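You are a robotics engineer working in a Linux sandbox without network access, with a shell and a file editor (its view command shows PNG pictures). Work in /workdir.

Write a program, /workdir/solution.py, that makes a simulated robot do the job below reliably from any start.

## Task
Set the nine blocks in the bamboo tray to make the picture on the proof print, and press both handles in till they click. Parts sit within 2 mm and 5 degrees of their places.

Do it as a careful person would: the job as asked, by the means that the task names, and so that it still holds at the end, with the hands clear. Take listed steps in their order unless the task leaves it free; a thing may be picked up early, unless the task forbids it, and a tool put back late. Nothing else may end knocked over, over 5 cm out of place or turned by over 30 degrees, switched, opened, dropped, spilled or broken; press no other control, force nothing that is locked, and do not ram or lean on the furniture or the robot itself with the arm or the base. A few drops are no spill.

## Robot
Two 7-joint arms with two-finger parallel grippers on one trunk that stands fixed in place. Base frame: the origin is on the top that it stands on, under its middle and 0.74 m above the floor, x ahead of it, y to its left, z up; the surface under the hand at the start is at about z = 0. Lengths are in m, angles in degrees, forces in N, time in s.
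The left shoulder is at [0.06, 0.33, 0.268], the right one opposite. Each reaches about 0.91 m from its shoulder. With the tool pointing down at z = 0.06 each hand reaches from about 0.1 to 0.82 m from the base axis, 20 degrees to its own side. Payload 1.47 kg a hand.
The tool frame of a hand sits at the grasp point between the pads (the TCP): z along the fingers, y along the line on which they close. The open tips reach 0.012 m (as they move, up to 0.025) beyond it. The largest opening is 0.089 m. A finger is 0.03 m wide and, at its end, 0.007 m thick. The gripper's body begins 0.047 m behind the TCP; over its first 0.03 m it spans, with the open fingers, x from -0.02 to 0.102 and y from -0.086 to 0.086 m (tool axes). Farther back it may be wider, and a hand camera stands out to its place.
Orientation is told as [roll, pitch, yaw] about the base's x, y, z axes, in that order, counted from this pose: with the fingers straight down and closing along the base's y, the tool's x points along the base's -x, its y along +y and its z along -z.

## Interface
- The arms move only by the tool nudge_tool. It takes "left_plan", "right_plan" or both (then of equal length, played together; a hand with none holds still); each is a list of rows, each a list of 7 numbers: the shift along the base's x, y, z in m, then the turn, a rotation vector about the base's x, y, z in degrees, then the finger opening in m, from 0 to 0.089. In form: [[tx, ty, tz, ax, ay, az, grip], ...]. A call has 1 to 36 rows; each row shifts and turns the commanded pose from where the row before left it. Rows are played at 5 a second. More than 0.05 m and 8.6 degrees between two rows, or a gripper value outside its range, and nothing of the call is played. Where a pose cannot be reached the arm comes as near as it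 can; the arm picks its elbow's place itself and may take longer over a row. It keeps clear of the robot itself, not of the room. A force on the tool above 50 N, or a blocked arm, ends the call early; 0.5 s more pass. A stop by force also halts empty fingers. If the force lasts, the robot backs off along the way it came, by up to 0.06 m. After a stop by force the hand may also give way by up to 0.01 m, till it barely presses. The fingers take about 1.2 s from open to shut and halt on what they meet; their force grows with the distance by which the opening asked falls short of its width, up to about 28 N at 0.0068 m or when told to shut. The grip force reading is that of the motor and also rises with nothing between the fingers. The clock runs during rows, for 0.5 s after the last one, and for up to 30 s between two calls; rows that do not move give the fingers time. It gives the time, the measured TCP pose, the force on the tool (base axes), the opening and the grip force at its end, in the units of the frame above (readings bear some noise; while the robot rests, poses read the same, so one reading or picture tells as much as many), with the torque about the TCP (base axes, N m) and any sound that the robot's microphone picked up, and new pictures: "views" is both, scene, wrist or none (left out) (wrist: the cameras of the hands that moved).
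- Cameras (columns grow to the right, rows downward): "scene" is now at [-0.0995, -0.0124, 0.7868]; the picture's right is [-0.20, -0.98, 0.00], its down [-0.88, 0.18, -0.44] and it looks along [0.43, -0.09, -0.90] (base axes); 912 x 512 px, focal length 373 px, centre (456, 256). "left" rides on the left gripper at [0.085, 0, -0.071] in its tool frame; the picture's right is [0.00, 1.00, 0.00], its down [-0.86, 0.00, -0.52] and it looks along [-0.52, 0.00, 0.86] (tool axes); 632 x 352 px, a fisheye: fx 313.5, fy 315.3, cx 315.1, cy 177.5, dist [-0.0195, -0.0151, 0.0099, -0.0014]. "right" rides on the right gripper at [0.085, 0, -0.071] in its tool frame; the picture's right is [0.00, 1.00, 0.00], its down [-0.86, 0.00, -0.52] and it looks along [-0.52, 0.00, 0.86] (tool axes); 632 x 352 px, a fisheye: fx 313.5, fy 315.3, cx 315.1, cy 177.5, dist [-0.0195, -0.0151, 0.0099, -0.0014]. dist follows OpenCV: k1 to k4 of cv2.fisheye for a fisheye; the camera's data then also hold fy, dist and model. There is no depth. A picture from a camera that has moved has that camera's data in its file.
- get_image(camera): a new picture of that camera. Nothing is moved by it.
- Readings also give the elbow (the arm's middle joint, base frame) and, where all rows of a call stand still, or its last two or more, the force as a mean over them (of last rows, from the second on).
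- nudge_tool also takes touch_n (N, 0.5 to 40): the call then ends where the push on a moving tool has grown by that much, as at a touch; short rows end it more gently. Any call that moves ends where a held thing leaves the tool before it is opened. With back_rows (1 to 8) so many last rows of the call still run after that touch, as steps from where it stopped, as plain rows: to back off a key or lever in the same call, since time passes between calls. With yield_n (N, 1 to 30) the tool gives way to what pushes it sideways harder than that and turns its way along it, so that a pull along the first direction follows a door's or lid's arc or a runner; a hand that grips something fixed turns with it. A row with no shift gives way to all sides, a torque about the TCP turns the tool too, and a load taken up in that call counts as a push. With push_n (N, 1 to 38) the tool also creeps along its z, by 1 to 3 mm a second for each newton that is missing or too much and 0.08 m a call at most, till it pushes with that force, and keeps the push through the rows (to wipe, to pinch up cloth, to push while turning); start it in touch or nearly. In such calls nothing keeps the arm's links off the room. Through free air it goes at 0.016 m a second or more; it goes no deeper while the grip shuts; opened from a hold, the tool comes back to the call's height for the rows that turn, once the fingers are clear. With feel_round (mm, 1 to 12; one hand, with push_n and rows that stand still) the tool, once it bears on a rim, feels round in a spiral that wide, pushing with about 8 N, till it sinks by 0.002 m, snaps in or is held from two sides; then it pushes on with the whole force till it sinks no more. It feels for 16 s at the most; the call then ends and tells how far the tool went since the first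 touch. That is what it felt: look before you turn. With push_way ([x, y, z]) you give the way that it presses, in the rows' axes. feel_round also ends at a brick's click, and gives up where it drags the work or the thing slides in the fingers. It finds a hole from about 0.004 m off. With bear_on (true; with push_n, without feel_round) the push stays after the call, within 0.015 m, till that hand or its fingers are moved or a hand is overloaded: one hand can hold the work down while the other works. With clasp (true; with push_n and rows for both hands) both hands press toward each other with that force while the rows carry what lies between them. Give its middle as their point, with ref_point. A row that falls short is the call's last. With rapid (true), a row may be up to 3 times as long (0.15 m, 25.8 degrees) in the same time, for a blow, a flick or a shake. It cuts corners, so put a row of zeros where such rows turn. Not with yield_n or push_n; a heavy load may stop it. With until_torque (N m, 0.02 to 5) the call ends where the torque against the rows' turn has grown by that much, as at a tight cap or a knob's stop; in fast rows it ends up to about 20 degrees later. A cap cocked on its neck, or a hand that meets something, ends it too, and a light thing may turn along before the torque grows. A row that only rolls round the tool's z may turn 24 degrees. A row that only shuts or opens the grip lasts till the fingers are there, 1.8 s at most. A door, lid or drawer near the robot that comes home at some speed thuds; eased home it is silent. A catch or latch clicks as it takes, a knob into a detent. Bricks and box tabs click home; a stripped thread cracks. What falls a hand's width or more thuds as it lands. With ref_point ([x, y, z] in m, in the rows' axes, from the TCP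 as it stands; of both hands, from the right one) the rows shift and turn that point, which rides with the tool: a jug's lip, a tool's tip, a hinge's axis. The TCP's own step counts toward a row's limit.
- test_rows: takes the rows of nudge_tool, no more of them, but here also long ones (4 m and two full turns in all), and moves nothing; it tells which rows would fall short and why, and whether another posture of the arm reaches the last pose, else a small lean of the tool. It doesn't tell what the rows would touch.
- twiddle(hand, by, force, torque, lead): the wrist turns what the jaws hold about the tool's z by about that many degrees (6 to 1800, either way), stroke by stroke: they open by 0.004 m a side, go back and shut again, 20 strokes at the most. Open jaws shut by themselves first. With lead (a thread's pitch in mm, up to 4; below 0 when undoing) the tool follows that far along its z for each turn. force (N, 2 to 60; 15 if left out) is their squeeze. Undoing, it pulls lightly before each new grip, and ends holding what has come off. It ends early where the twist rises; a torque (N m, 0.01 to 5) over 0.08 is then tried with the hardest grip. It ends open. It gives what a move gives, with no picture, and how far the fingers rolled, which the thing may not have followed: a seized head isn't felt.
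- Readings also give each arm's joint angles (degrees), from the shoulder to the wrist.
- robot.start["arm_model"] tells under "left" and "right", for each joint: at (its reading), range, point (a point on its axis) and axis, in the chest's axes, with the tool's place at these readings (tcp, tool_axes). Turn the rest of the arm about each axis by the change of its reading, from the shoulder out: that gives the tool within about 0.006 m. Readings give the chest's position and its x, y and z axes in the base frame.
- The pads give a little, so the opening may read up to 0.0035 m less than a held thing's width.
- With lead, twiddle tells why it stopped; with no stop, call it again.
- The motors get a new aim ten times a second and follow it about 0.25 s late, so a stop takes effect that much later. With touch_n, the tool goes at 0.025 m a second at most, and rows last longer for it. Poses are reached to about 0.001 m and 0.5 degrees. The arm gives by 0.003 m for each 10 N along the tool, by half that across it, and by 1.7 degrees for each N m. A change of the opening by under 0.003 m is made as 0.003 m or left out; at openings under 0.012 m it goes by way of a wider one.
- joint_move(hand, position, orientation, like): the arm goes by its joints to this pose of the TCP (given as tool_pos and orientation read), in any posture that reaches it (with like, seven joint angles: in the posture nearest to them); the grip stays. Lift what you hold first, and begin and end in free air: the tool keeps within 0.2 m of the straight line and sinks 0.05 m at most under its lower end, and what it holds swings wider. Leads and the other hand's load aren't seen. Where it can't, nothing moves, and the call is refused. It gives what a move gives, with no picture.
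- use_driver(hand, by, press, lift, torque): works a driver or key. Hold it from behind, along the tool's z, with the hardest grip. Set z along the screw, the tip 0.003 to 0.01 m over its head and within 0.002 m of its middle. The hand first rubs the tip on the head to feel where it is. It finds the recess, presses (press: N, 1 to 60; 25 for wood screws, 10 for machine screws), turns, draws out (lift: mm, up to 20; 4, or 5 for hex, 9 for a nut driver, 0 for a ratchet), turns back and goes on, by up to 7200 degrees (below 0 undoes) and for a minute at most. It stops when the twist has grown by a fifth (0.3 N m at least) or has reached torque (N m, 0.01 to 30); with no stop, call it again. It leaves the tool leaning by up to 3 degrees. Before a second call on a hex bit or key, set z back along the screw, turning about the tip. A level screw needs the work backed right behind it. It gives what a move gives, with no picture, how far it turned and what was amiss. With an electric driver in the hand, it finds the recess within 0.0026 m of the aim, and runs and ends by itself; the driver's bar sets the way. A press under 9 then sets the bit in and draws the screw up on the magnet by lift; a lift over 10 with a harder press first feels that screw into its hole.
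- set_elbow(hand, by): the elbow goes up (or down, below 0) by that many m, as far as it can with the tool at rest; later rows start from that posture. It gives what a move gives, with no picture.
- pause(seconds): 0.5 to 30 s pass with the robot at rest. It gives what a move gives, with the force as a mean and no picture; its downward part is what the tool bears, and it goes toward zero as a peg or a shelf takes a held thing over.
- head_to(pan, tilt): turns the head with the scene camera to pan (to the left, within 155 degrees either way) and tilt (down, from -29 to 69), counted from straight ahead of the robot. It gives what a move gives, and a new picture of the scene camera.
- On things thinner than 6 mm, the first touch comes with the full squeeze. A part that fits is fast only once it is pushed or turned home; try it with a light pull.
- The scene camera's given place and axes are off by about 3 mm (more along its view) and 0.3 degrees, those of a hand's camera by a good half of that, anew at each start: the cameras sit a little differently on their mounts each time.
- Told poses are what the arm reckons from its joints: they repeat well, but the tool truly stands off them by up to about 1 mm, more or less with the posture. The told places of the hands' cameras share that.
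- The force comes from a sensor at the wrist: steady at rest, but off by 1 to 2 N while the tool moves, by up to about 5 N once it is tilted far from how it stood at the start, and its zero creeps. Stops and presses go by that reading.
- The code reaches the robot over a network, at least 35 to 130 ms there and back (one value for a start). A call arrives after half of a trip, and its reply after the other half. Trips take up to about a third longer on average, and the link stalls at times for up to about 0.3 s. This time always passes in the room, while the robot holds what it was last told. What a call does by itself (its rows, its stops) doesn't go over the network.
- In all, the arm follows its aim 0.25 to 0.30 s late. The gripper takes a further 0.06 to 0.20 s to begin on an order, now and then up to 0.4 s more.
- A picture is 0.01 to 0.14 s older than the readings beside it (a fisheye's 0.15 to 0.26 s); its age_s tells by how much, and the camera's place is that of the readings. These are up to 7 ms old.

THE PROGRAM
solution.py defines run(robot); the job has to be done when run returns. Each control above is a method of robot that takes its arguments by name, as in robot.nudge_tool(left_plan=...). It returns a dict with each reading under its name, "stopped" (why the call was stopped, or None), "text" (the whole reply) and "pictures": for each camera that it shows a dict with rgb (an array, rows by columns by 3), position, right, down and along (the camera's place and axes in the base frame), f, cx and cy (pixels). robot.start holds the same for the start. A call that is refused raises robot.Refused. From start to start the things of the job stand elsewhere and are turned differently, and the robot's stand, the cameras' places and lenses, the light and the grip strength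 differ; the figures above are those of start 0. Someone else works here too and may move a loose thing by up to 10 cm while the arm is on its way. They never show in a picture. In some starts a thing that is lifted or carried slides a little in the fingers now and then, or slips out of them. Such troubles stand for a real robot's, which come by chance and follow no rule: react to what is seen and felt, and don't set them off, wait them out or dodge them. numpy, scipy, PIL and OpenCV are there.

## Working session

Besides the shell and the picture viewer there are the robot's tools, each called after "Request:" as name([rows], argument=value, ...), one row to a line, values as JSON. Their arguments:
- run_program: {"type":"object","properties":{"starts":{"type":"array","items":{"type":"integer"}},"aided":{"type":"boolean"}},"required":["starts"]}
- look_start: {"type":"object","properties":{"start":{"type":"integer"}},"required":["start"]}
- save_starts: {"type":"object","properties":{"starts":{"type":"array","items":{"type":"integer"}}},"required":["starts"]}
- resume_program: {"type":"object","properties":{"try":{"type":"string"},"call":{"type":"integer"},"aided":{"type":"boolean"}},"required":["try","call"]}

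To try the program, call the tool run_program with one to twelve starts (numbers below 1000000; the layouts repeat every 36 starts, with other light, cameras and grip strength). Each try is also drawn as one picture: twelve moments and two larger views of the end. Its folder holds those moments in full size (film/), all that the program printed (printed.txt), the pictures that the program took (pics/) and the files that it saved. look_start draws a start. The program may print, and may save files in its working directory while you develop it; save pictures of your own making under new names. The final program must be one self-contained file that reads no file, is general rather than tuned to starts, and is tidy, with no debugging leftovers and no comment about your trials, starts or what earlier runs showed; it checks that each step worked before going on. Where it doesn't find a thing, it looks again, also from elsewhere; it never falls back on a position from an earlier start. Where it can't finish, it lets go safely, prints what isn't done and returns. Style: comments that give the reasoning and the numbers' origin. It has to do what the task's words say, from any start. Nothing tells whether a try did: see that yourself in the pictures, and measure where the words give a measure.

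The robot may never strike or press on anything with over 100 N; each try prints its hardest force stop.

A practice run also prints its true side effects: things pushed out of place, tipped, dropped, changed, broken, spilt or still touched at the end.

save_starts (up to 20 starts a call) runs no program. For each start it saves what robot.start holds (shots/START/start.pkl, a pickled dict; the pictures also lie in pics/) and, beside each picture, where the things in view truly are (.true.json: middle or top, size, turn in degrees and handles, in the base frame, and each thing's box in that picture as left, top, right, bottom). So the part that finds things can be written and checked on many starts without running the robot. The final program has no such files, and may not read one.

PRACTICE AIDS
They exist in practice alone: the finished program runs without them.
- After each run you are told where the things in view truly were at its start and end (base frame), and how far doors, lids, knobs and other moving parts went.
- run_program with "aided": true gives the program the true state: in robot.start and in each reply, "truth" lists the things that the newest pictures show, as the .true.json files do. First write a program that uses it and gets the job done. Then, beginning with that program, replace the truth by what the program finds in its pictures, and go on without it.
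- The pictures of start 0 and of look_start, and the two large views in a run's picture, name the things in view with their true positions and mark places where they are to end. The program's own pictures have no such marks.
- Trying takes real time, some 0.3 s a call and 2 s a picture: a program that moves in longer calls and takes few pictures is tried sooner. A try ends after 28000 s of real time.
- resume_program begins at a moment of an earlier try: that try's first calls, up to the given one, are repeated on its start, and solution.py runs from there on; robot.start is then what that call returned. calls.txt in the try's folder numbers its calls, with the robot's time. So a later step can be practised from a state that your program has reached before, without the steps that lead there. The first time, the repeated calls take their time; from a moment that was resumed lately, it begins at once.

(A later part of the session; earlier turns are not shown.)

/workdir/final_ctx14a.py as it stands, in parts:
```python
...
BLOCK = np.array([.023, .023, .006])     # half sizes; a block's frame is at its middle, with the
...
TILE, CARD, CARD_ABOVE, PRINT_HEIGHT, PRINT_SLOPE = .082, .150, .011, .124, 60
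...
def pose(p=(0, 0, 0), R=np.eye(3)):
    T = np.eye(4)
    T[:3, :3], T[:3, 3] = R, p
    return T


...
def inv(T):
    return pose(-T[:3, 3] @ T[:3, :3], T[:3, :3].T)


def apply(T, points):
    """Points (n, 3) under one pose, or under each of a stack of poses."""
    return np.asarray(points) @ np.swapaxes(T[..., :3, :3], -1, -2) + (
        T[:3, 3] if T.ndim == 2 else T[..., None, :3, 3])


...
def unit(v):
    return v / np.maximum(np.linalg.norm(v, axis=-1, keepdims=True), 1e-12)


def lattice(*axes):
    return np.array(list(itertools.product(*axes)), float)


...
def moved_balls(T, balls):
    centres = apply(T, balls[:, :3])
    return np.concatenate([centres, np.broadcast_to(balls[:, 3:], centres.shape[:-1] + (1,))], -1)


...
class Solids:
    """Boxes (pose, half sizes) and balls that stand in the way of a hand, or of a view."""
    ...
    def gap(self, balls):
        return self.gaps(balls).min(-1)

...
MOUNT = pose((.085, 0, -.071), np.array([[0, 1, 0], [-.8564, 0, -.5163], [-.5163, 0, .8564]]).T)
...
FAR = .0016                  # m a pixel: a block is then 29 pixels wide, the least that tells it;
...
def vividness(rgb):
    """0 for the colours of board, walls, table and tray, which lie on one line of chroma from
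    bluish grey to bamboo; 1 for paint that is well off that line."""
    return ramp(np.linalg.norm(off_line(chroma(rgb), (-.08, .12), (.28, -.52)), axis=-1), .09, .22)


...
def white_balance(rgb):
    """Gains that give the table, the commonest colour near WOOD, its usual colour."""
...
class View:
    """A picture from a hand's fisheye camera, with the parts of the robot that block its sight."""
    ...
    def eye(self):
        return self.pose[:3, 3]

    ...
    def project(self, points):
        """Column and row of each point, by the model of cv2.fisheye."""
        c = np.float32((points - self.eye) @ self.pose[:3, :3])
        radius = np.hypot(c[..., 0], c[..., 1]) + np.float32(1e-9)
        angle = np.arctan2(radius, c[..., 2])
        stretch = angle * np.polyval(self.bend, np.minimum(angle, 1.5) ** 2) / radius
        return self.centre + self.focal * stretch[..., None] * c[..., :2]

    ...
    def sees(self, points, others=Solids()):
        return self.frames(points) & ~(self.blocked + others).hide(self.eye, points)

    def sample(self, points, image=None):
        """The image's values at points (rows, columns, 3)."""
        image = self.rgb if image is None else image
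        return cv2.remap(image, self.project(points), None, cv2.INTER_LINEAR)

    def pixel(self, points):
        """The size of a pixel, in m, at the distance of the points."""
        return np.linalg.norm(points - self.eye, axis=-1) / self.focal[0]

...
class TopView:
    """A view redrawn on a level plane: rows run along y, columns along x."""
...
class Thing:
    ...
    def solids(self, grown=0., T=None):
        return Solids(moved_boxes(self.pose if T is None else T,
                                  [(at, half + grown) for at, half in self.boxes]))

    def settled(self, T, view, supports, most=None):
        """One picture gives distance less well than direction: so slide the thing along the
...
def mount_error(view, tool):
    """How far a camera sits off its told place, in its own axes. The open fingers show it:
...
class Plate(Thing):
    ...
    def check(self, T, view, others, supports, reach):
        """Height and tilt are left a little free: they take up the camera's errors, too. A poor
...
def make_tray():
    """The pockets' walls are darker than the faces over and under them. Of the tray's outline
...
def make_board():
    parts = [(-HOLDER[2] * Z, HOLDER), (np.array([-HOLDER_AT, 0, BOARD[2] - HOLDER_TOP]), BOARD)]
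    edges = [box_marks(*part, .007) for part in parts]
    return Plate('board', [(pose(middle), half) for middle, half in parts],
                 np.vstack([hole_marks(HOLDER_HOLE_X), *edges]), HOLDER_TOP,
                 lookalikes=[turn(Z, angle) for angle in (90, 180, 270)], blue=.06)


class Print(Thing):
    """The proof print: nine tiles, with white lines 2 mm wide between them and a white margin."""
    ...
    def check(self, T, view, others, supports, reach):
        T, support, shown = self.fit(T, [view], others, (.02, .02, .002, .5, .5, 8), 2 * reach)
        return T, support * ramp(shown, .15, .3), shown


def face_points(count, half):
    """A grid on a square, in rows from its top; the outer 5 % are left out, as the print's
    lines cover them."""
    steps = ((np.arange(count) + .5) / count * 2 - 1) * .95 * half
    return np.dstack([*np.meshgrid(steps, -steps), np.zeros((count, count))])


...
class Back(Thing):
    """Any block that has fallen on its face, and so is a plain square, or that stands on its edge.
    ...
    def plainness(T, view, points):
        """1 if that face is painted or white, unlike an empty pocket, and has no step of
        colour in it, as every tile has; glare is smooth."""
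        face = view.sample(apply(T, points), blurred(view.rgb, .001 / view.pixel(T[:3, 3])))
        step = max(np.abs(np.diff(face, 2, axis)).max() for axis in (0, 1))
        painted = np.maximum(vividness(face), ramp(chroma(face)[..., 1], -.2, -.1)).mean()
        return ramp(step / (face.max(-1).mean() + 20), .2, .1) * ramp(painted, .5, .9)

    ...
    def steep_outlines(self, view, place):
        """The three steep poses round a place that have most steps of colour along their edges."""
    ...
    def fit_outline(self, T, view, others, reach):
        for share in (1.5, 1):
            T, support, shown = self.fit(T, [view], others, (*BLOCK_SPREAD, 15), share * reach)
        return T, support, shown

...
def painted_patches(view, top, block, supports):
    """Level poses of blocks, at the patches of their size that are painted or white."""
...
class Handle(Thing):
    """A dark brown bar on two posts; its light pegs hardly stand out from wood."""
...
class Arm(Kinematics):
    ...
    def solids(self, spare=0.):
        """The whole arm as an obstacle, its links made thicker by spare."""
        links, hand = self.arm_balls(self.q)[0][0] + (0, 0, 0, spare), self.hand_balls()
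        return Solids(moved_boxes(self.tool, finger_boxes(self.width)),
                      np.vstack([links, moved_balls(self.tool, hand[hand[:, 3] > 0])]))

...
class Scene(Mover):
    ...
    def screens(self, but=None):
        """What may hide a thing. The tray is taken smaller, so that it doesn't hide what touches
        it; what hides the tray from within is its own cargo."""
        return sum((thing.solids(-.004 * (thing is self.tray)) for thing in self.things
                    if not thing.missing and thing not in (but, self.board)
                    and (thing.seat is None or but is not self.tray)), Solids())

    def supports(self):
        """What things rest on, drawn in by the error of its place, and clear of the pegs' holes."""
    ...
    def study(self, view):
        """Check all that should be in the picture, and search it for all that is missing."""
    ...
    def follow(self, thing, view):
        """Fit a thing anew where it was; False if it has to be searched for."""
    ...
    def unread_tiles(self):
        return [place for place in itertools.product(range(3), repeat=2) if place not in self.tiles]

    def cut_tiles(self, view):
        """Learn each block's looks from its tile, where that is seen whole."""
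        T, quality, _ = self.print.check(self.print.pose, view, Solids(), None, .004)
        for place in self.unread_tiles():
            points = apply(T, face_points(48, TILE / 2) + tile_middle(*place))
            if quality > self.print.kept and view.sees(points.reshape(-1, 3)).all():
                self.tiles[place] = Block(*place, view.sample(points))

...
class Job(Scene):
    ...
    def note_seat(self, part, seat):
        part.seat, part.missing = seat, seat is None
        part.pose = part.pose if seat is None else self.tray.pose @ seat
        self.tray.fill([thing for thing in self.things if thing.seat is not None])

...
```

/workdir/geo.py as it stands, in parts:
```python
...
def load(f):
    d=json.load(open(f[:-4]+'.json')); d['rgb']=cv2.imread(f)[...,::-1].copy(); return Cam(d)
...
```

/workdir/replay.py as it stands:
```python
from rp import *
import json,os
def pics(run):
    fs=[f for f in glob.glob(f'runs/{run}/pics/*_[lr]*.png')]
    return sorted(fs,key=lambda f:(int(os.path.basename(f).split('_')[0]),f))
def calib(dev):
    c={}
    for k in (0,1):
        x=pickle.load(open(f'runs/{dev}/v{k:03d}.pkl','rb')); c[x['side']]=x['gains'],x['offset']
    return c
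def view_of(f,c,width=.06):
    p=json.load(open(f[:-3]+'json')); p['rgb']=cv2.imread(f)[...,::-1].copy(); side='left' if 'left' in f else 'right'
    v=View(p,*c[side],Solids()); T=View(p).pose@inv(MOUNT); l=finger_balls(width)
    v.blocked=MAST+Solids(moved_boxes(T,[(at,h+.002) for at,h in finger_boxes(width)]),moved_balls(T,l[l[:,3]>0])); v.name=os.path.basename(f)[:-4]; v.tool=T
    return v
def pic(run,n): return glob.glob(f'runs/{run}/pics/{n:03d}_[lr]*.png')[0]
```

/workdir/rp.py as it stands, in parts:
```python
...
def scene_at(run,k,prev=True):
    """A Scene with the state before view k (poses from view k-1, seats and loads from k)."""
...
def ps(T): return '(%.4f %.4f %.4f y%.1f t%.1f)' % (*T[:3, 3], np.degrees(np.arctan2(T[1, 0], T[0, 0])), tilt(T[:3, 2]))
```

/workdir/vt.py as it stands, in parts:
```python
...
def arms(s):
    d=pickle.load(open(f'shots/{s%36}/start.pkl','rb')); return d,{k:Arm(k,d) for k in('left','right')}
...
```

View /workdir/tmp/s.png

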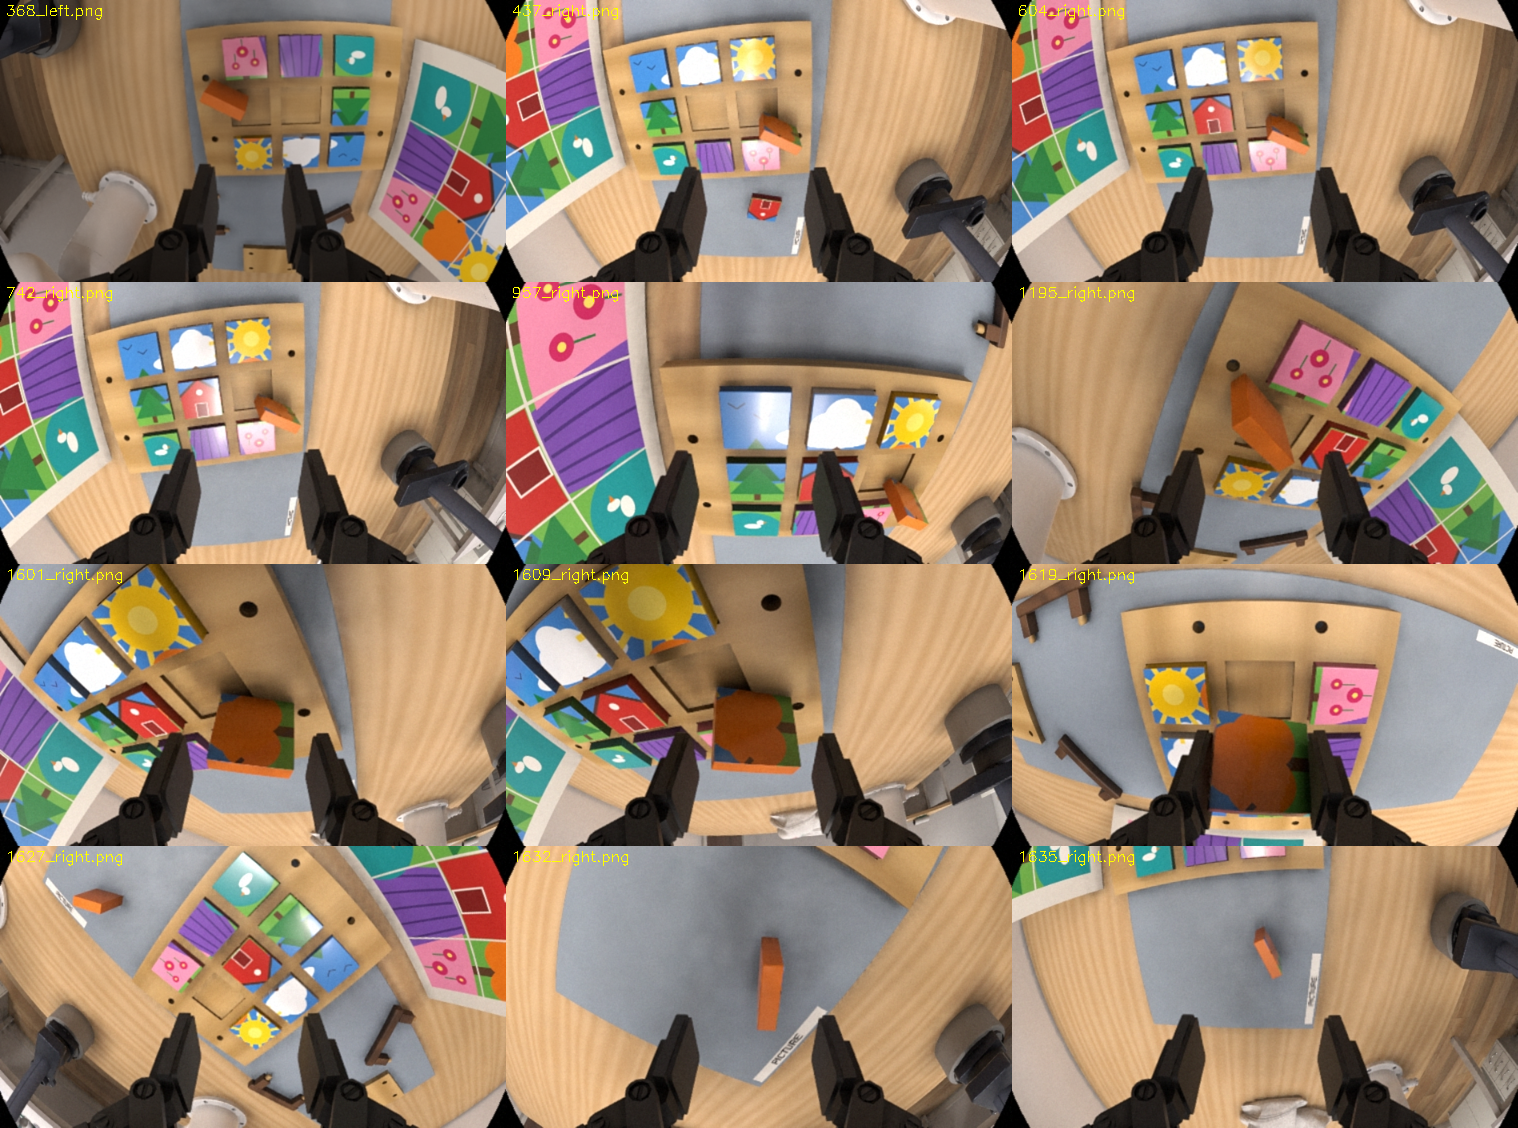

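```bash
cd /workdir && export OMP_NUM_THREADS=1 && cat >> replay.py <<'EOF'

def own_calib(run):
    c={}
    for side in('left','right'):
        f=f'runs/{run}/pics/000_{side}.png'; p=json.load(open(f[:-3]+'json')); p['rgb']=cv2.imread(f)[...,::-1].copy()
        v=View(p); c[side]=white_balance(p['rgb']),mount_error(v,v.pose@inv(MOUNT))
    return c
def num(f): return int(os.path.basename(f).split('_')[0])
def fresh_job(run,upto=45):
    c=own_calib(run); d,A=arms(int(run.split('start')[1]))
    J=Job.__new__(Job); J.print,J.tray,J.board=Print(),make_tray(),make_board(); J.handles=[Handle(1),Handle(2)]; J.back=Back(); J.tiles={}
    J.edges_too=False; J.arms=J.left,J.right=A['left'],A['right']; J.walls,J.setbacks,J.chance=Solids(),[],np.random.default_rng(0)
    for f in pics(run):
        if num(f)>upto: break
        v=view_of(f,c,.089); J.study(v)
        if num(f) and J.unread_tiles(): J.cut_tiles(v)
    J.views={a:v for a in J.arms}
    return J,c,dict(zip(COL,J.blocks))
EOF
cat > t_206.py <<'EOF'
from replay import *
run='061_start206'; J,c,N=fresh_job(run)
print(ps(J.tray.pose),ps(J.board.pose))
for n,b in N.items():
    if n!='orange': J.note_seat(b,b.seats[0])
O=N['orange']; O.missing=True; O.pose=None
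for n in (537,540,543,604,608,611,675,678,742,745,823,826,886,889,1195,1198,1201,1627,1632,1635,1638,1698,1701,1769,1772,1842):
    v=view_of(pic(run,n),c,.052); J.follow(J.tray,v)
    for b in J.blocks: J.follow(b,v)
    true=np.array([.283,-.12,.045]) if n<1620 else np.array([.283,.035,.034])
    top=TopView(v,.022,J.print.solids()); P=painted_patches(v,top,J.back,J.supports())
    px=lambda p: np.linalg.norm(v.project(p)-v.project(true))*v.pixel(true)
    d=min(px(T[:3,3]) for T in P); near=min(P,key=lambda T:px(T[:3,3]))
    s='%d patches %d nearest %.0f mm'%(n,len(P),d*1e3); B=J.back; others,sup=J.screens(),J.supports()
    place=near[:3,3] if d<.02 else true
    for T in B.steep_outlines(v,place):
        T,q,shown=B.fit_outline(T,v,others,.005); T=B.settled(T,v,sup,.03)
        upper = lattice(np.linspace(-.019, .019, 14), [BLOCK[1]], (-.002, 0, .002)); faces = upper.reshape(14, 3, 3), face_points(14, .02) + BLOCK[2] * Z
        s+='\n     %s q%.2f sh%.2f face%.2f plain %.2f %.2f gap %.0f check %.2f'%(ps(T),q,shown,abs(unit(v.eye-T[:3,3])@T[:3,2]),*[B.plainness(T,v,f) for f in faces],1e3*others.gap(moved_balls(T,B.outline)),J.check(B,T,v,.005)[1])
    print(s)
EOF
python3 t_206.py
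```

```text
(0.3487 -0.1349 0.0251 y-176.0 t0.9) (0.3312 -0.4603 0.0210 y-90.3 t0.0)
537 patches 14 nearest 6 mm
     (0.2652 -0.1182 0.0474 y154.0 t87.9) q0.95 sh0.67 face0.08 plain 1.00 0.36 gap 1 check 0.84
     (0.2652 -0.1182 0.0474 y-26.0 t92.1) q0.95 sh0.67 face0.08 plain 1.00 0.92 gap 1 check 0.84
     (0.2652 -0.1191 0.0479 y145.4 t83.0) q0.88 sh0.66 face0.08 plain 1.00 0.47 gap 2 check 0.76
540 patches 14 nearest 6 mm
     (0.2656 -0.1180 0.0483 y-25.6 t93.7) q0.93 sh0.67 face0.09 plain 1.00 1.00 gap 2 check 0.82
     (0.2656 -0.1180 0.0483 y154.4 t86.3) q0.93 sh0.67 face0.09 plain 1.00 0.70 gap 2 check 0.82
     (0.2894 -0.1291 0.0478 y-127.2 t59.8) q0.47 sh0.62 face0.07 plain 0.00 0.00 gap -2 check 0.54
543 patches 14 nearest 12 mm
     (0.2927 -0.1102 0.0561 y-70.1 t57.0) q0.71 sh0.53 face0.07 plain 0.00 0.00 gap 0 check 0.64
     (0.2820 -0.1194 0.0477 y-26.5 t86.5) q0.67 sh0.42 face0.22 plain 0.00 0.00 gap 2 check 0.45
     (0.2956 -0.1217 0.0556 y-98.1 t58.4) q0.64 sh0.51 face0.06 plain 0.00 0.00 gap -0 check 0.64
604 patches 11 nearest 14 mm
     (0.2703 -0.1300 0.0486 y155.5 t82.7) q0.89 sh0.54 face0.23 plain 0.57 0.00 gap 1 check 0.90
     (0.2704 -0.1303 0.0485 y154.8 t83.2) q0.62 sh0.67 face0.23 plain 0.49 0.00 gap 1 check 0.90
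     (0.2690 -0.1157 0.0489 y154.2 t79.1) q0.78 sh0.75 face0.20 plain 1.00 0.00 gap -1 check 0.74
608 patches 13 nearest 13 mm
     (0.2651 -0.1252 0.0493 y154.9 t76.9) q0.76 sh0.57 face0.18 plain 0.00 0.38 gap 2 check 0.81
     (0.2679 -0.1284 0.0501 y134.5 t63.5) q0.56 sh0.61 face0.13 plain 0.00 0.04 gap 3 check 0.60
     (0.2698 -0.1119 0.0537 y152.2 t64.9) q0.91 sh0.74 face0.02 plain 1.00 0.09 gap -1 check 0.78
611 patches 8 nearest 14 mm
     (0.2683 -0.1188 0.0514 y-25.7 t93.5) q0.90 sh0.60 face0.03 plain 1.00 0.98 gap 4 check 0.99
     (0.2683 -0.1188 0.0514 y154.3 t86.5) q0.90 sh0.60 face0.03 plain 1.00 0.84 gap 4 check 0.99
     (0.2683 -0.1183 0.0509 y150.2 t83.6) q0.88 sh0.59 face0.03 plain 1.00 0.66 gap 3 check 0.99
675 patches 14 nearest 12 mm
     (0.2666 -0.1267 0.0505 y151.9 t77.1) q0.81 sh0.59 face0.19 plain 0.00 0.36 gap 4 check 0.81
     (0.2713 -0.1121 0.0537 y149.5 t63.5) q0.93 sh0.81 face0.01 plain 0.82 0.00 gap -1 check 0.75
     (0.2670 -0.1167 0.0497 y-26.9 t96.9) q0.79 sh0.77 face0.32 plain 0.89 0.22 gap 2 check 0.86
678 patches 12 nearest 11 mm
     (0.2703 -0.1256 0.0505 y-28.5 t82.5) q0.60 sh0.75 face0.47 plain 0.46 0.13 gap 4 check 0.92
     (0.2698 -0.1297 0.0486 y155.5 t82.5) q0.89 sh0.54 face0.24 plain 0.00 0.00 gap 1 check 0.83
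     (0.2668 -0.1299 0.0508 y130.1 t63.0) q0.60 sh0.62 face0.20 plain 0.00 0.00 gap 1 check 0.52
742 patches 12 nearest 9 mm
     (0.2649 -0.1170 0.0502 y-23.7 t95.5) q0.78 sh0.74 face0.23 plain 0.34 0.00 gap 1 check 0.80
     (0.2612 -0.1307 0.0558 y124.3 t63.7) q0.66 sh0.79 face0.28 plain 0.00 0.53 gap 4 check 0.63
     (0.2642 -0.1270 0.0489 y144.7 t61.5) q0.47 sh0.63 face0.24 plain 0.00 0.54 gap 3 check 0.58
745 patches 12 nearest 6 mm
     (0.2647 -0.1199 0.0496 y150.2 t90.8) q0.89 sh0.67 face0.04 plain 1.00 0.00 gap 2 check 0.95
     (0.2647 -0.1199 0.0496 y-29.8 t89.2) q0.89 sh0.67 face0.04 plain 1.00 0.32 gap 2 check 0.95
     (0.2884 -0.1184 0.0558 y-70.2 t60.7) q0.65 sh0.54 face0.17 plain 0.00 0.00 gap -0 check 0.72
823 patches 12 nearest 13 mm
     (0.2654 -0.1276 0.0505 y135.2 t64.5) q0.59 sh0.61 face0.17 plain 0.00 0.24 gap 3 check 0.54
     (0.2704 -0.1303 0.0485 y155.0 t84.4) q0.90 sh0.53 face0.26 plain 0.11 0.00 gap 1 check 0.84
     (0.2705 -0.1310 0.0485 y154.2 t85.7) q0.59 sh0.67 face0.27 plain 0.03 0.00 gap 1 check 0.65
826 patches 14 nearest 7 mm
     (0.2649 -0.1188 0.0494 y-25.8 t89.5) q0.94 sh0.67 face0.05 plain 1.00 0.20 gap 2 check 0.94
     (0.2649 -0.1188 0.0494 y154.2 t90.5) q0.94 sh0.67 face0.05 plain 1.00 0.24 gap 2 check 0.94
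     (0.2935 -0.1270 0.0509 y-119.0 t59.9) q0.66 sh0.60 face0.08 plain 0.00 0.00 gap -1 check 0.65
886 patches 14 nearest 12 mm
     (0.2660 -0.1246 0.0499 y152.9 t73.0) q0.75 sh0.60 face0.11 plain 0.00 0.05 gap 4 check 0.79
     (0.2682 -0.1298 0.0501 y132.0 t63.4) q0.70 sh0.62 face0.16 plain 0.00 0.00 gap 1 check 0.59
     (0.2707 -0.1165 0.0495 y152.7 t79.7) q0.69 sh0.57 face0.25 plain 0.69 0.11 gap 1 check 0.78
889 patches 14 nearest 14 mm
     (0.2671 -0.1274 0.0507 y151.1 t77.8) q0.77 sh0.60 face0.20 plain 0.00 0.10 gap 4 check 0.79
     (0.2657 -0.1258 0.0495 y136.6 t62.2) q0.59 sh0.57 face0.12 plain 0.00 0.67 gap 1 check 0.53
     (0.2592 -0.1213 0.0494 y139.6 t62.3) q0.50 sh0.63 face0.10 plain 0.00 0.20 gap 2 check 0.63
1195 patches 14 nearest 19 mm
     (0.2933 -0.1563 0.0461 y29.1 t41.5) q0.62 sh0.62 face0.01 plain 0.00 0.00 gap -3 check 0.43
     (0.2796 -0.1393 0.0491 y-175.9 t70.1) q0.51 sh0.71 face0.81 plain 0.00 0.00 gap 4 check 0.40
     (0.2904 -0.1539 0.0457 y12.0 t44.5) q0.36 sh0.78 face0.02 plain 0.00 0.00 gap 2 check 0.51
1198 patches 14 nearest 15 mm
     (0.2677 -0.1180 0.0475 y-28.1 t55.0) q0.71 sh0.57 face0.22 plain 0.60 1.00 gap 3 check 0.78
     (0.2706 -0.1135 0.0496 y-27.0 t81.8) q0.90 sh0.63 face0.23 plain 1.00 1.00 gap 3 check 0.48
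     (0.2706 -0.1135 0.0495 y-26.9 t81.8) q0.90 sh0.63 face0.23 plain 1.00 1.00 gap 3 check 0.82
1201 patches 14 nearest 14 mm
     (0.2726 -0.1143 0.0490 y-26.7 t83.3) q0.70 sh0.74 face0.26 plain 1.00 1.00 gap 3 check 0.61
     (0.2590 -0.1287 0.0498 y-30.1 t62.6) q0.61 sh0.74 face0.03 plain 1.00 0.00 gap 3 check 0.92
     (0.2699 -0.1217 0.0483 y153.1 t88.6) q0.62 sh0.77 face0.42 plain 1.00 1.00 gap 4 check 0.96
1627 patches 14 nearest 9 mm
     (0.2816 0.0456 0.0340 y116.6 t90.2) q0.91 sh1.00 face0.30 plain 1.00 1.00 gap 69 check 0.91
     (0.2816 0.0456 0.0340 y-63.4 t89.8) q0.91 sh1.00 face0.30 plain 1.00 0.10 gap 69 check 0.91
     (0.2835 0.0389 0.0347 y102.3 t91.1) q0.40 sh1.00 face0.42 plain 0.00 0.00 gap 62 check 0.48
1632 patches 3 nearest 13 mm
     (0.2794 0.0458 0.0340 y116.0 t90.0) q0.88 sh1.00 face0.08 plain 1.00 1.00 gap 70 check 0.88
     (0.2794 0.0458 0.0340 y-64.0 t90.0) q0.88 sh1.00 face0.08 plain 1.00 0.28 gap 70 check 0.88
     (0.2775 0.0445 0.0348 y-61.2 t80.8) q0.69 sh1.00 face0.07 plain 1.00 0.00 gap 67 check 0.69
1635 patches 6 nearest 11 mm
     (0.2787 0.0461 0.0342 y115.6 t90.5) q0.87 sh1.00 face0.16 plain 1.00 0.00 gap 70 check 0.87
     (0.2787 0.0461 0.0342 y-64.4 t89.5) q0.87 sh1.00 face0.16 plain 1.00 0.43 gap 70 check 0.87
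     (0.2799 0.0463 0.0351 y106.8 t78.5) q0.65 sh1.00 face0.08 plain 0.00 0.00 gap 71 check 0.65
1638 patches 14 nearest 13 mm
     (0.2781 0.0472 0.0339 y115.7 t90.1) q0.97 sh1.00 face0.36 plain 1.00 0.74 gap 70 check 0.97
     (0.2781 0.0472 0.0339 y-64.3 t89.9) q0.97 sh1.00 face0.36 plain 1.00 0.31 gap 70 check 0.97
     (0.2728 0.0444 0.0347 y116.0 t76.4) q0.82 sh1.00 face0.11 plain 0.00 0.07 gap 69 check 0.75
1698 patches 7 nearest 12 mm
     (0.2803 0.0478 0.0343 y115.3 t87.8) q0.86 sh1.00 face0.03 plain 1.00 0.00 gap 71 check 0.85
     (0.2803 0.0478 0.0343 y-64.7 t92.2) q0.86 sh1.00 face0.03 plain 1.00 0.97 gap 71 check 0.85
     (0.2803 0.0479 0.0341 y-64.8 t92.0) q0.86 sh1.00 face0.04 plain 1.00 0.96 gap 71 check 0.86
1701 patches 8 nearest 12 mm
     (0.2789 0.0471 0.0340 y116.8 t91.6) q0.95 sh1.00 face0.03 plain 1.00 0.08 gap 70 check 0.95
     (0.2789 0.0471 0.0340 y-63.2 t88.4) q0.95 sh1.00 face0.03 plain 1.00 0.35 gap 70 check 0.95
     (0.2797 0.0476 0.0339 y-64.9 t91.2) q0.97 sh1.00 face0.03 plain 1.00 0.00 gap 71 check 0.97
1769 patches 6 nearest 12 mm
     (0.2798 0.0470 0.0343 y115.5 t89.3) q0.96 sh1.00 face0.04 plain 1.00 0.00 gap 70 check 0.96
     (0.2798 0.0470 0.0343 y-64.5 t90.7) q0.96 sh1.00 face0.04 plain 1.00 0.90 gap 70 check 0.96
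     (0.2798 0.0470 0.0343 y115.5 t89.3) q0.96 sh1.00 face0.04 plain 1.00 0.00 gap 70 check 0.96
1772 patches 6 nearest 11 mm
     (0.2809 0.0475 0.0345 y115.2 t86.0) q0.75 sh1.00 face0.04 plain 1.00 0.23 gap 71 check 0.75
     (0.2809 0.0475 0.0345 y-64.8 t94.0) q0.75 sh1.00 face0.04 plain 1.00 1.00 gap 71 check 0.75
     (0.2809 0.0477 0.0341 y-64.9 t93.9) q0.75 sh1.00 face0.04 plain 1.00 1.00 gap 71 check 0.75
1842 patches 14 nearest 13 mm
     (0.2807 0.0477 0.0342 y116.2 t89.8) q0.98 sh1.00 face0.25 plain 1.00 1.00 gap 71 check 0.98
     (0.2807 0.0477 0.0342 y-63.8 t90.2) q0.98 sh1.00 face0.25 plain 1.00 0.34 gap 71 check 0.98
     (0.2866 0.0489 0.0349 y-64.7 t76.7) q0.60 sh1.00 face0.01 plain 0.65 0.58 gap 70 check 0.61
```

```bash
cd /workdir && grep -l "steep" *.py | grep -v "^final\|^solution" | xargs ls -lt | head -5; ls runs | grep -c .; du -sh runs; for d in runs/0[3-6]*; do n=$(ls $d/v*.pkl 2>/dev/null | wc -l); [ $n -gt 0 ] && echo -n "${d#runs/}:$n "; done; df -h . | tail -1
```

```text
-rw-r--r-- 1 agent agent 1399 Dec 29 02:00 t_206.py
-rw-r--r-- 1 agent agent 3249 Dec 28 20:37 e16.py
-rw-r--r-- 1 agent agent 1057 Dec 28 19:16 e14.py
-rw-r--r-- 1 agent agent 1154 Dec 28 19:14 t_steep2.py
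-rw-r--r-- 1 agent agent 9409 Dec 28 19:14 e13.py
239
11G	runs
036_start146:13 037_start146:78 041_start146:90 041_start2:83 041_start21:83 041_start7:85 043_start151:17 044_start151:35 045_start151:227 046_start10:160 046_start17:126 046_start25:28 046_start3:92 047_start10:165 047_start14:127 047_start21:248 047_start25:185 047_start30:112 047_start5:237 048_start14:182 048_start30:193 053_start190:79 053_start194:90 053_start195:97 /dev/vda        252G   12G   70G  15% /
```

```bash
cd /workdir && cat t_steep2.py; grep -H "found back\|LOST back" runs/04[3-8]*/log.txt | sed 's/runs\///; s/\/log.txt://; s/call [0-9]* //; s/eye \[[^]]*\]//' | grep -o "^[0-9a-z_]* *[0-9.]* view [0-9]*\|found back([^)]*)\(err [-0-9. ]*yaw [-0-9.]* tilt [0-9]*\)\?" | paste - - | grep found | cut -c1-150 | head -50
```

```text
from rp import *
run = sys.argv[1]; ims = []
for k in map(int, sys.argv[2:]):
    s, v, x, N = scene_at(run, k, False); t0 = time.time(); s.edges_too = True
    s.back.pose, s.back.missing = None, True
    steep = [t for t in x['truth'] if 'block' in t['name'] and 30 < t['tilt'] < 150]
    top = TopView(v, .022, s.print.solids())
    G = s.back_guesses(v, painted_patches(v, top, s.back, s.supports()))
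    out = [s.check(s.back, T, v, .005) for T in G]
    s.choose(s.back, v, G, .005)
    print('view', k, '%.1fs' % (time.time() - t0), len(out), [t['name'][:6] for t in steep if v.sees(np.array([t['centre']]))[0]], 'FOUND' * (not s.back.missing))
    seen = []
    for T, q, shown in sorted(out, key=lambda o: -o[1]):
        if any(apart(T, U)[0] < .012 for U in seen) or len(seen) > 3 or q < .6: continue
        seen.append(T)
        t = min([t for t in x['truth'] if 'block' in t['name']], key=lambda t: np.linalg.norm(t['centre'] - T[:3, 3]))
        print('   q %.2f shown %.2f' % (q, shown), ps(T), t['name'][:6], t['tilt'], np.round((T[:3, 3] - t['centre']) * 1e3), '*' * bool(t in steep and np.linalg.norm(t['centre'] - T[:3, 3]) < .015))
045_start151 410.9 view 19	found back(0.2658 -0.0276 0.0303 y90.0 t1.5)err -0.2 -0.6 1.3 yaw 0.0 tilt 0
found back(0.2664 -0.0272 0.0301 y-0.3 t2.2)err 0.4 -0.2 1.1 yaw 89.7 tilt 0	045_start151 457.9 view 25
045_start151 647.6 view 50	found back(0.4909 0.0640 0.0223 y-87.5 t55.9)err -1.1 -1.0 0.3 yaw 0.5 tilt 124
045_start151 691.1 view 53	found back(0.3187 -0.2258 0.0175 y-120.0 t1.0)err -1.3 -0.8 0.5 yaw 0.0 tilt 180
045_start151 697.6 view 54	found back(0.3181 -0.2254 0.0208 y-119.0 t7.1)err -1.9 -0.4 3.8 yaw 1.0 tilt 180
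045_start151 729.6 view 56	found back(0.3230 -0.2215 0.0176 y59.8 t1.2)err -1.0 -0.5 0.6 yaw -0.2 tilt 180
045_start1511458.6 view 140	found back(0.2659 -0.0258 0.0305 y-0.9 t2.5)err -0.1 1.2 1.5 yaw 89.1 tilt 0
045_start1512046.7 view 202	found back(0.2669 -0.0272 0.0303 y-0.4 t1.9)err 0.9 -0.2 1.3 yaw 89.6 tilt 0
045_start1512066.2 view 205	found back(0.2675 -0.0266 0.0302 y88.9 t0.8)err 1.5 0.4 1.2 yaw -1.1 tilt 0
found back(0.2225 0.2107 0.0367 y126.7 t82.1)err 70.5 -0.3 30.7 yaw -15.3 tilt 0	046_start10 407.0 view 50
found back(0.2214 0.2146 0.0348 y65.9 t95.9)err 69.4 3.6 28.8 yaw -76.1 tilt 0	046_start10 418.5 view 51
046_start10 423.9 view 52	found back(0.2351 0.2130 0.0351 y-93.4 t70.8)err 83.1 2.0 29.1 yaw -55.4 tilt 0
found back(0.2227 0.2490 0.0345 y73.2 t94.2)err 70.7 38.0 28.5 yaw -68.8 tilt 0	046_start10 464.7 view 57
found back(0.2326 0.2792 0.0350 y-91.7 t70.2)err 80.6 68.2 29.0 yaw -53.7 tilt 0	046_start10 481.0 view 60
found back(0.2300 0.2497 0.0354 y-80.6 t80.7)err 78.0 38.7 29.4 yaw -42.6 tilt 0	046_start10 486.5 view 61
found back(0.2335 0.2170 0.0365 y-75.4 t70.4)err 81.5 6.0 30.5 yaw -37.4 tilt 0	046_start10 569.3 view 62
046_start10 582.7 view 63	found back(0.2258 0.2142 0.0348 y-107.8 t94.5)err 73.8 3.2 28.8 yaw -69.8 tilt 0
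046_start101598.0 view 157	found back(0.2912 0.1809 0.0172 y-60.2 t0.5)err 0.2 -2.1 0.2 yaw -0.2 tilt 180
found back(0.4993 0.3430 0.0233 y139.9 t88.7)err 1.3 -0.0 0.3 yaw 74.9 tilt 90	046_start17 376.1 view 46
found back(0.5004 0.3409 0.0233 y65.3 t90.0)err 2.4 -2.1 0.3 yaw 0.3 tilt 90	047_start10 334.6 view 35
found back(0.1531 0.2076 0.0078 y52.8 t3.1)err 1.1 -3.4 1.8 yaw -89.2 tilt 0	047_start10 344.3 view 36
047_start10 389.8 view 42	found back(0.1530 0.2081 0.0073 y52.5 t3.1)err 1.0 -2.9 1.3 yaw -89.5 tilt 0
found back(0.3625 0.3715 0.0230 y104.9 t90.1)err 0.5 -1.5 -0.0 yaw -79.1 tilt 90	047_start10 577.2 view 65
found back(0.2908 0.1813 0.0173 y29.8 t1.0)err -0.2 -0.7 0.3 yaw 89.8 tilt 180	047_start101307.5 view 137
found back(0.5101 0.1213 0.0233 y-94.9 t59.5)err 0.1 -0.7 1.3 yaw -0.9 tilt 59	047_start14 498.8 view 61
found back(0.3680 -0.1931 0.0339 y90.5 t89.8)err 1.0 0.9 -0.1 yaw -13.5 tilt 90	047_start14 509.2 view 62
found back(0.3676 -0.1924 0.0341 y95.6 t89.0)err 0.6 1.6 0.1 yaw -8.4 tilt 90	047_start14 514.4 view 63
found back(0.3671 -0.1923 0.0340 y90.9 t89.8)err 0.1 1.7 -0.0 yaw -13.1 tilt 90	047_start14 519.1 view 64
found back(0.3663 -0.1925 0.0340 y160.8 t89.9)err -0.7 1.5 -0.0 yaw 56.8 tilt 90	047_start14 523.3 view 65
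found back(0.3667 -0.1926 0.0340 y-166.8 t90.0)err -0.3 1.4 0.0 yaw 89.2 tilt 90	047_start14 542.1 view 68
found back(0.3673 -0.1938 0.0342 y-11.9 t90.1)err 0.3 0.2 0.2 yaw 64.1 tilt 90	047_start14 552.6 view 69
found back(0.3674 -0.1939 0.0338 y-81.3 t90.5)err 0.4 0.1 -0.2 yaw -5.3 tilt 90	047_start14 557.6 view 70
found back(0.3663 -0.1930 0.0344 y-42.1 t90.6)err -0.7 1.0 0.4 yaw 33.9 tilt 90	047_start14 562.3 view 71
found back(0.3669 -0.1938 0.0339 y-22.8 t90.3)err -0.1 0.2 -0.1 yaw 53.2 tilt 90	047_start14 917.8 view 109
found back(0.3682 -0.1926 0.0339 y-32.8 t90.3)err 1.2 1.4 -0.1 yaw 43.2 tilt 90	047_start14 922.4 view 110
found back(0.3678 -0.1933 0.0343 y-16.3 t90.1)err 0.8 0.7 0.3 yaw 59.7 tilt 90	047_start14 927.1 view 111
found back(0.3674 -0.1943 0.0343 y-0.4 t90.1)err 0.4 -0.3 0.3 yaw 75.6 tilt 90	047_start14 932.3 view 112
found back(0.3676 -0.1934 0.0342 y-125.8 t90.3)err 0.6 0.6 0.2 yaw -49.8 tilt 90	047_start14 937.9 view 113
found back(0.3674 -0.1919 0.0342 y115.6 t89.3)err 0.4 2.1 0.2 yaw 11.6 tilt 90	047_start14 943.1 view 114
found back(0.3676 -0.1925 0.0339 y-69.5 t90.3)err 0.6 1.5 -0.1 yaw 6.5 tilt 90	047_start14 948.9 view 115
found back(0.3677 -0.1923 0.0339 y167.6 t89.8)err 0.7 1.7 -0.1 yaw 63.6 tilt 90	047_start14 953.4 view 116
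found back(0.3678 -0.1922 0.0342 y148.1 t89.7)err 0.8 1.8 0.2 yaw 44.1 tilt 90	047_start14 967.6 view 118
found back(0.3670 -0.1936 0.0339 y49.1 t89.7)err 0.0 0.4 -0.1 yaw -54.9 tilt 90	047_start14 973.2 view 119
found back(0.3667 -0.1937 0.0338 y87.1 t89.6)err -0.3 0.3 -0.2 yaw -16.9 tilt 90	047_start14 977.9 view 120
found back(0.3676 -0.1931 0.0344 y-115.5 t90.7)err 0.6 0.9 0.4 yaw -39.5 tilt 90	047_start14 982.9 view 121
found back(0.3671 -0.1936 0.0342 y17.3 t90.0)err 0.1 0.4 0.2 yaw -86.7 tilt 90	047_start14 988.3 view 122
found back(0.3670 -0.1936 0.0343 y76.1 t89.0)err -0.0 0.4 0.3 yaw -27.9 tilt 90	047_start14 994.2 view 123
found back(0.3666 -0.1937 0.0342 y-93.3 t90.6)err -0.4 0.3 0.2 yaw -17.3 tilt 90	047_start141000.1 view 124
found back(0.3664 -0.1924 0.0342 y105.0 t89.5)err -0.6 1.6 0.2 yaw 1.0 tilt 90	047_start141005.0 view 125
found back(0.3668 -0.1921 0.0342 y104.1 t89.9)err -0.2 1.9 0.2 yaw 0.1 tilt 90	047_start21 579.0 view 55
```

```bash
cd /workdir && export OMP_NUM_THREADS=1 && cat > t_steepset.py <<'EOF'
from replay import *
upper = lattice(np.linspace(-.019, .019, 14), [BLOCK[1]], (-.002, 0, .002)).reshape(14,3,3); facep=face_points(14, .02) + BLOCK[2] * Z
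def feats(J,v):
    B=J.back; B.pose,B.missing=None,True; others,sup=J.screens(),J.supports()
    top=TopView(v,.022,J.print.solids()); P=painted_patches(v,top,B,sup)
    foot = lattice(np.arange(-.13, .14, .02), [-1.5 * TILE], [2 * BLOCK[2]])
    places = np.vstack([apply(J.print.pose, foot)] + [T[:3, 3] for T in P]); out=[]
    for place in places[v.sees(places) & (v.pixel(places) < FAR)]:
        for T in B.steep_outlines(v,place):
            T,q,shown=B.fit_outline(T,v,others,.005); T=B.settled(T,v,sup,.03)
            pl=[B.plainness(T,v,f) for f in (upper,facep)]; gap=others.gap(moved_balls(T,B.outline))
            if max(pl)<.5 or gap<-.008 or shown<.45 or q<.5: continue
            T2,q2,sh2=B.check(T,v,others,sup,.005)
            viv=[vividness(v.sample(apply(T,f))).mean() for f in (upper,facep)]
            out.append(dict(T=T,T2=T2,q=q,shown=shown,face=abs(unit(v.eye-T[:3,3])@T[:3,2]),pl=pl,viv=viv,gap=gap,q2=q2,sh2=sh2,px=v.pixel(T[:3,3])))
    return out
R=[]; part=int(sys.argv[1])
if part==0:
    run='061_start206'; J,c,N=fresh_job(run)
    for n,b in N.items():
        if n!='orange': J.note_seat(b,b.seats[0])
    N['orange'].missing=True; N['orange'].pose=None
    for n in (537,540,543,551,604,608,611,617,675,678,681,742,745,748,823,826,829,886,889,892,979,982,1044,1155,1158,1198,1201,1205,1260,1264,1330,1333,1522,1627,1635,1638,1641,1644,1698,1701,1704,1769,1772,1842,1845,1848):
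        v=view_of(pic(run,n),c,.052); J.follow(J.tray,v)
        for b in J.blocks+J.handles: J.follow(b,v)
        true=[np.array([.2675,-.119,.048]) if n<1620 else np.array([.28,.047,.034])]
        R.append((run,n,true,feats(J,v)))
runs=['041_start2','046_start10','047_start14','047_start21','048_start30','053_start190'] if part==0 else ['041_start7','041_start21','046_start17','047_start10','047_start25','047_start5','048_start14','053_start195','045_start151']
for run in runs:
    ks=sorted(int(f[-7:-4]) for f in glob.glob(f'runs/{run}/v*.pkl')); done=0
    for k in ks[11::3]:
        v,x=lv(run,k)
        if v.eye[2]<.24 or not x['truth'] or done>=14: continue
        J,v,x,N=scene_at(run,k,False); done+=1
        if any(t.in_hand is not None for t in J.things): continue
        true=[np.array(t['centre']) for t in x['truth'] if 'block' in t['name'] and 35<t['tilt']<145]
        for b in J.blocks:
            if b.pose is not None and any(np.linalg.norm(b.pose[:3,3]-t)<.025 for t in true): b.missing=True
        R.append((run,k,true,feats(J,v)))
    pickle.dump(R,open(f'tmp/steep{part}.pkl','wb'))
EOF
(timeout 560 python3 t_steepset.py 0 > tmp/st0.txt 2>&1 &) ; timeout 560 python3 t_steepset.py 1 > tmp/st1.txt 2>&1; sleep 5; tail -3 tmp/st0.txt tmp/st1.txt; pgrep -f t_steepset
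```

```text
16916
16918tail: option used in invalid context -- 3
```

```bash
cd /workdir && export OMP_NUM_THREADS=1 && while pgrep -f "python3 t_steepset" >/dev/null; do sleep 3; done; cat tmp/st0.txt tmp/st1.txt; cat > t_steepan.py <<'EOF'
import pickle,numpy as np
R=pickle.load(open('tmp/steep0.pkl','rb'))+pickle.load(open('tmp/steep1.pkl','rb'))
def lab(f,true): return any(np.linalg.norm(f['T2'][:3,3]-t)<.012 for t in true)
def ev(name,rule,show=False):
    tp=fp=near=0; per={}
    for run,k,true,F in R:
        G=[f for f in F if rule(f) and f['q2']>.82]
        if G:
            f=max(G,key=lambda f:f['q2'])
            if lab(f,true): tp+=1; per[run]=per.get(run,0)+1
            elif any(np.linalg.norm(f['T2'][:3,3]-t)<.035 for t in true): near+=1
            else:
                fp+=1
                if show: print('   FP',run,k,np.round(f['T2'][:3,3],3),{a:np.round(f[a],2).tolist() for a in('q2','shown','face','pl','viv')},'gap %.0f'%(1e3*f['gap']))
    print(name,'views',len(R),'true',tp,'near',near,'false',fp,per)
ev('now',lambda f:f['shown']>.85 and f['face']>.3 and f['gap']>-.005,True)
ev('noface',lambda f:f['shown']>.85 and f['gap']>-.005,True)
ev('face|vivid',lambda f:f['shown']>.85 and (f['face']>.3 or f['viv'][0]>.8) and f['gap']>-.005,True)
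ev('shown.55',lambda f:f['shown']>.55 and f['face']>.3 and f['gap']>-.005)
ev('vivid&plain upper',lambda f:(f['shown']>.85 and f['face']>.3 or f['viv'][0]>.8 and f['pl'][0]>.9 and f['shown']>.55) and f['gap']>-.005,True)
EOF
python3 t_steepan.py
```

```text
Traceback (most recent call last):
  File "/workdir/t_steepset.py", line 39, in <module>
    R.append((run,k,true,feats(J,v)))
                         ~~~~~^^^^^
  File "/workdir/t_steepset.py", line 5, in feats
    top=TopView(v,.022,J.print.solids()); P=painted_patches(v,top,B,sup)
                       ~~~~~~~~~~~~~~^^
  File "p2_vision", line 235, in solids
  File "p1_geometry", line 145, in moved_boxes
ValueError: matmul: Input operand 0 does not have enough dimensions (has 0, gufunc core with signature (n?,k),(k,m?)->(n?,m?) requires 1)
Traceback (most recent call last):
  File "/workdir/t_steepset.py", line 39, in <module>
    R.append((run,k,true,feats(J,v)))
                         ~~~~~^^^^^
  File "/workdir/t_steepset.py", line 5, in feats
    top=TopView(v,.022,J.print.solids()); P=painted_patches(v,top,B,sup)
                       ~~~~~~~~~~~~~~^^
  File "p2_vision", line 235, in solids
  File "p1_geometry", line 145, in moved_boxes
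ValueError: matmul: Input operand 0 does not have enough dimensions (has 0, gufunc core with signature (n?,k),(k,m?)->(n?,m?) requires 1)
now views 51 true 2 near 0 false 0 {'061_start206': 2}
   FP 061_start206 537 [ 0.498 -0.109  0.025] {'q2': 0.91, 'shown': 0.92, 'face': 0.03, 'pl': [1.0, 1.0], 'viv': [0.0, 0.3199999928474426]} gap -5
   FP 061_start206 551 [0.223 0.078 0.036] {'q2': 0.93, 'shown': 1.0, 'face': 0.01, 'pl': [0.0, 1.0], 'viv': [0.0, 0.0]} gap 107
   FP 061_start206 608 [0.223 0.086 0.038] {'q2': 0.82, 'shown': 1.0, 'face': 0.02, 'pl': [1.0, 1.0], 'viv': [0.0, 0.0]} gap 112
   FP 061_start206 617 [0.219 0.077 0.037] {'q2': 0.84, 'shown': 1.0, 'face': 0.01, 'pl': [0.0, 1.0], 'viv': [0.0, 0.0]} gap 105
   FP 061_start206 1201 [0.229 0.078 0.035] {'q2': 0.9, 'shown': 0.94, 'face': 0.02, 'pl': [0.0, 1.0], 'viv': [0.0, 0.0]} gap 106
   FP 061_start206 1635 [0.225 0.079 0.039] {'q2': 0.91, 'shown': 1.0, 'face': 0.01, 'pl': [0.0, 1.0], 'viv': [0.0, 0.0]} gap 100
   FP 061_start206 1772 [0.227 0.08  0.039] {'q2': 0.93, 'shown': 1.0, 'face': 0.01, 'pl': [0.0, 1.0], 'viv': [0.0, 0.0]} gap 106
noface views 51 true 10 near 0 false 7 {'061_start206': 10}
face|vivid views 51 true 11 near 0 false 0 {'061_start206': 11}
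shown.55 views 51 true 4 near 0 false 0 {'061_start206': 4}
vivid&plain upper views 51 true 23 near 0 false 0 {'061_start206': 23}
```

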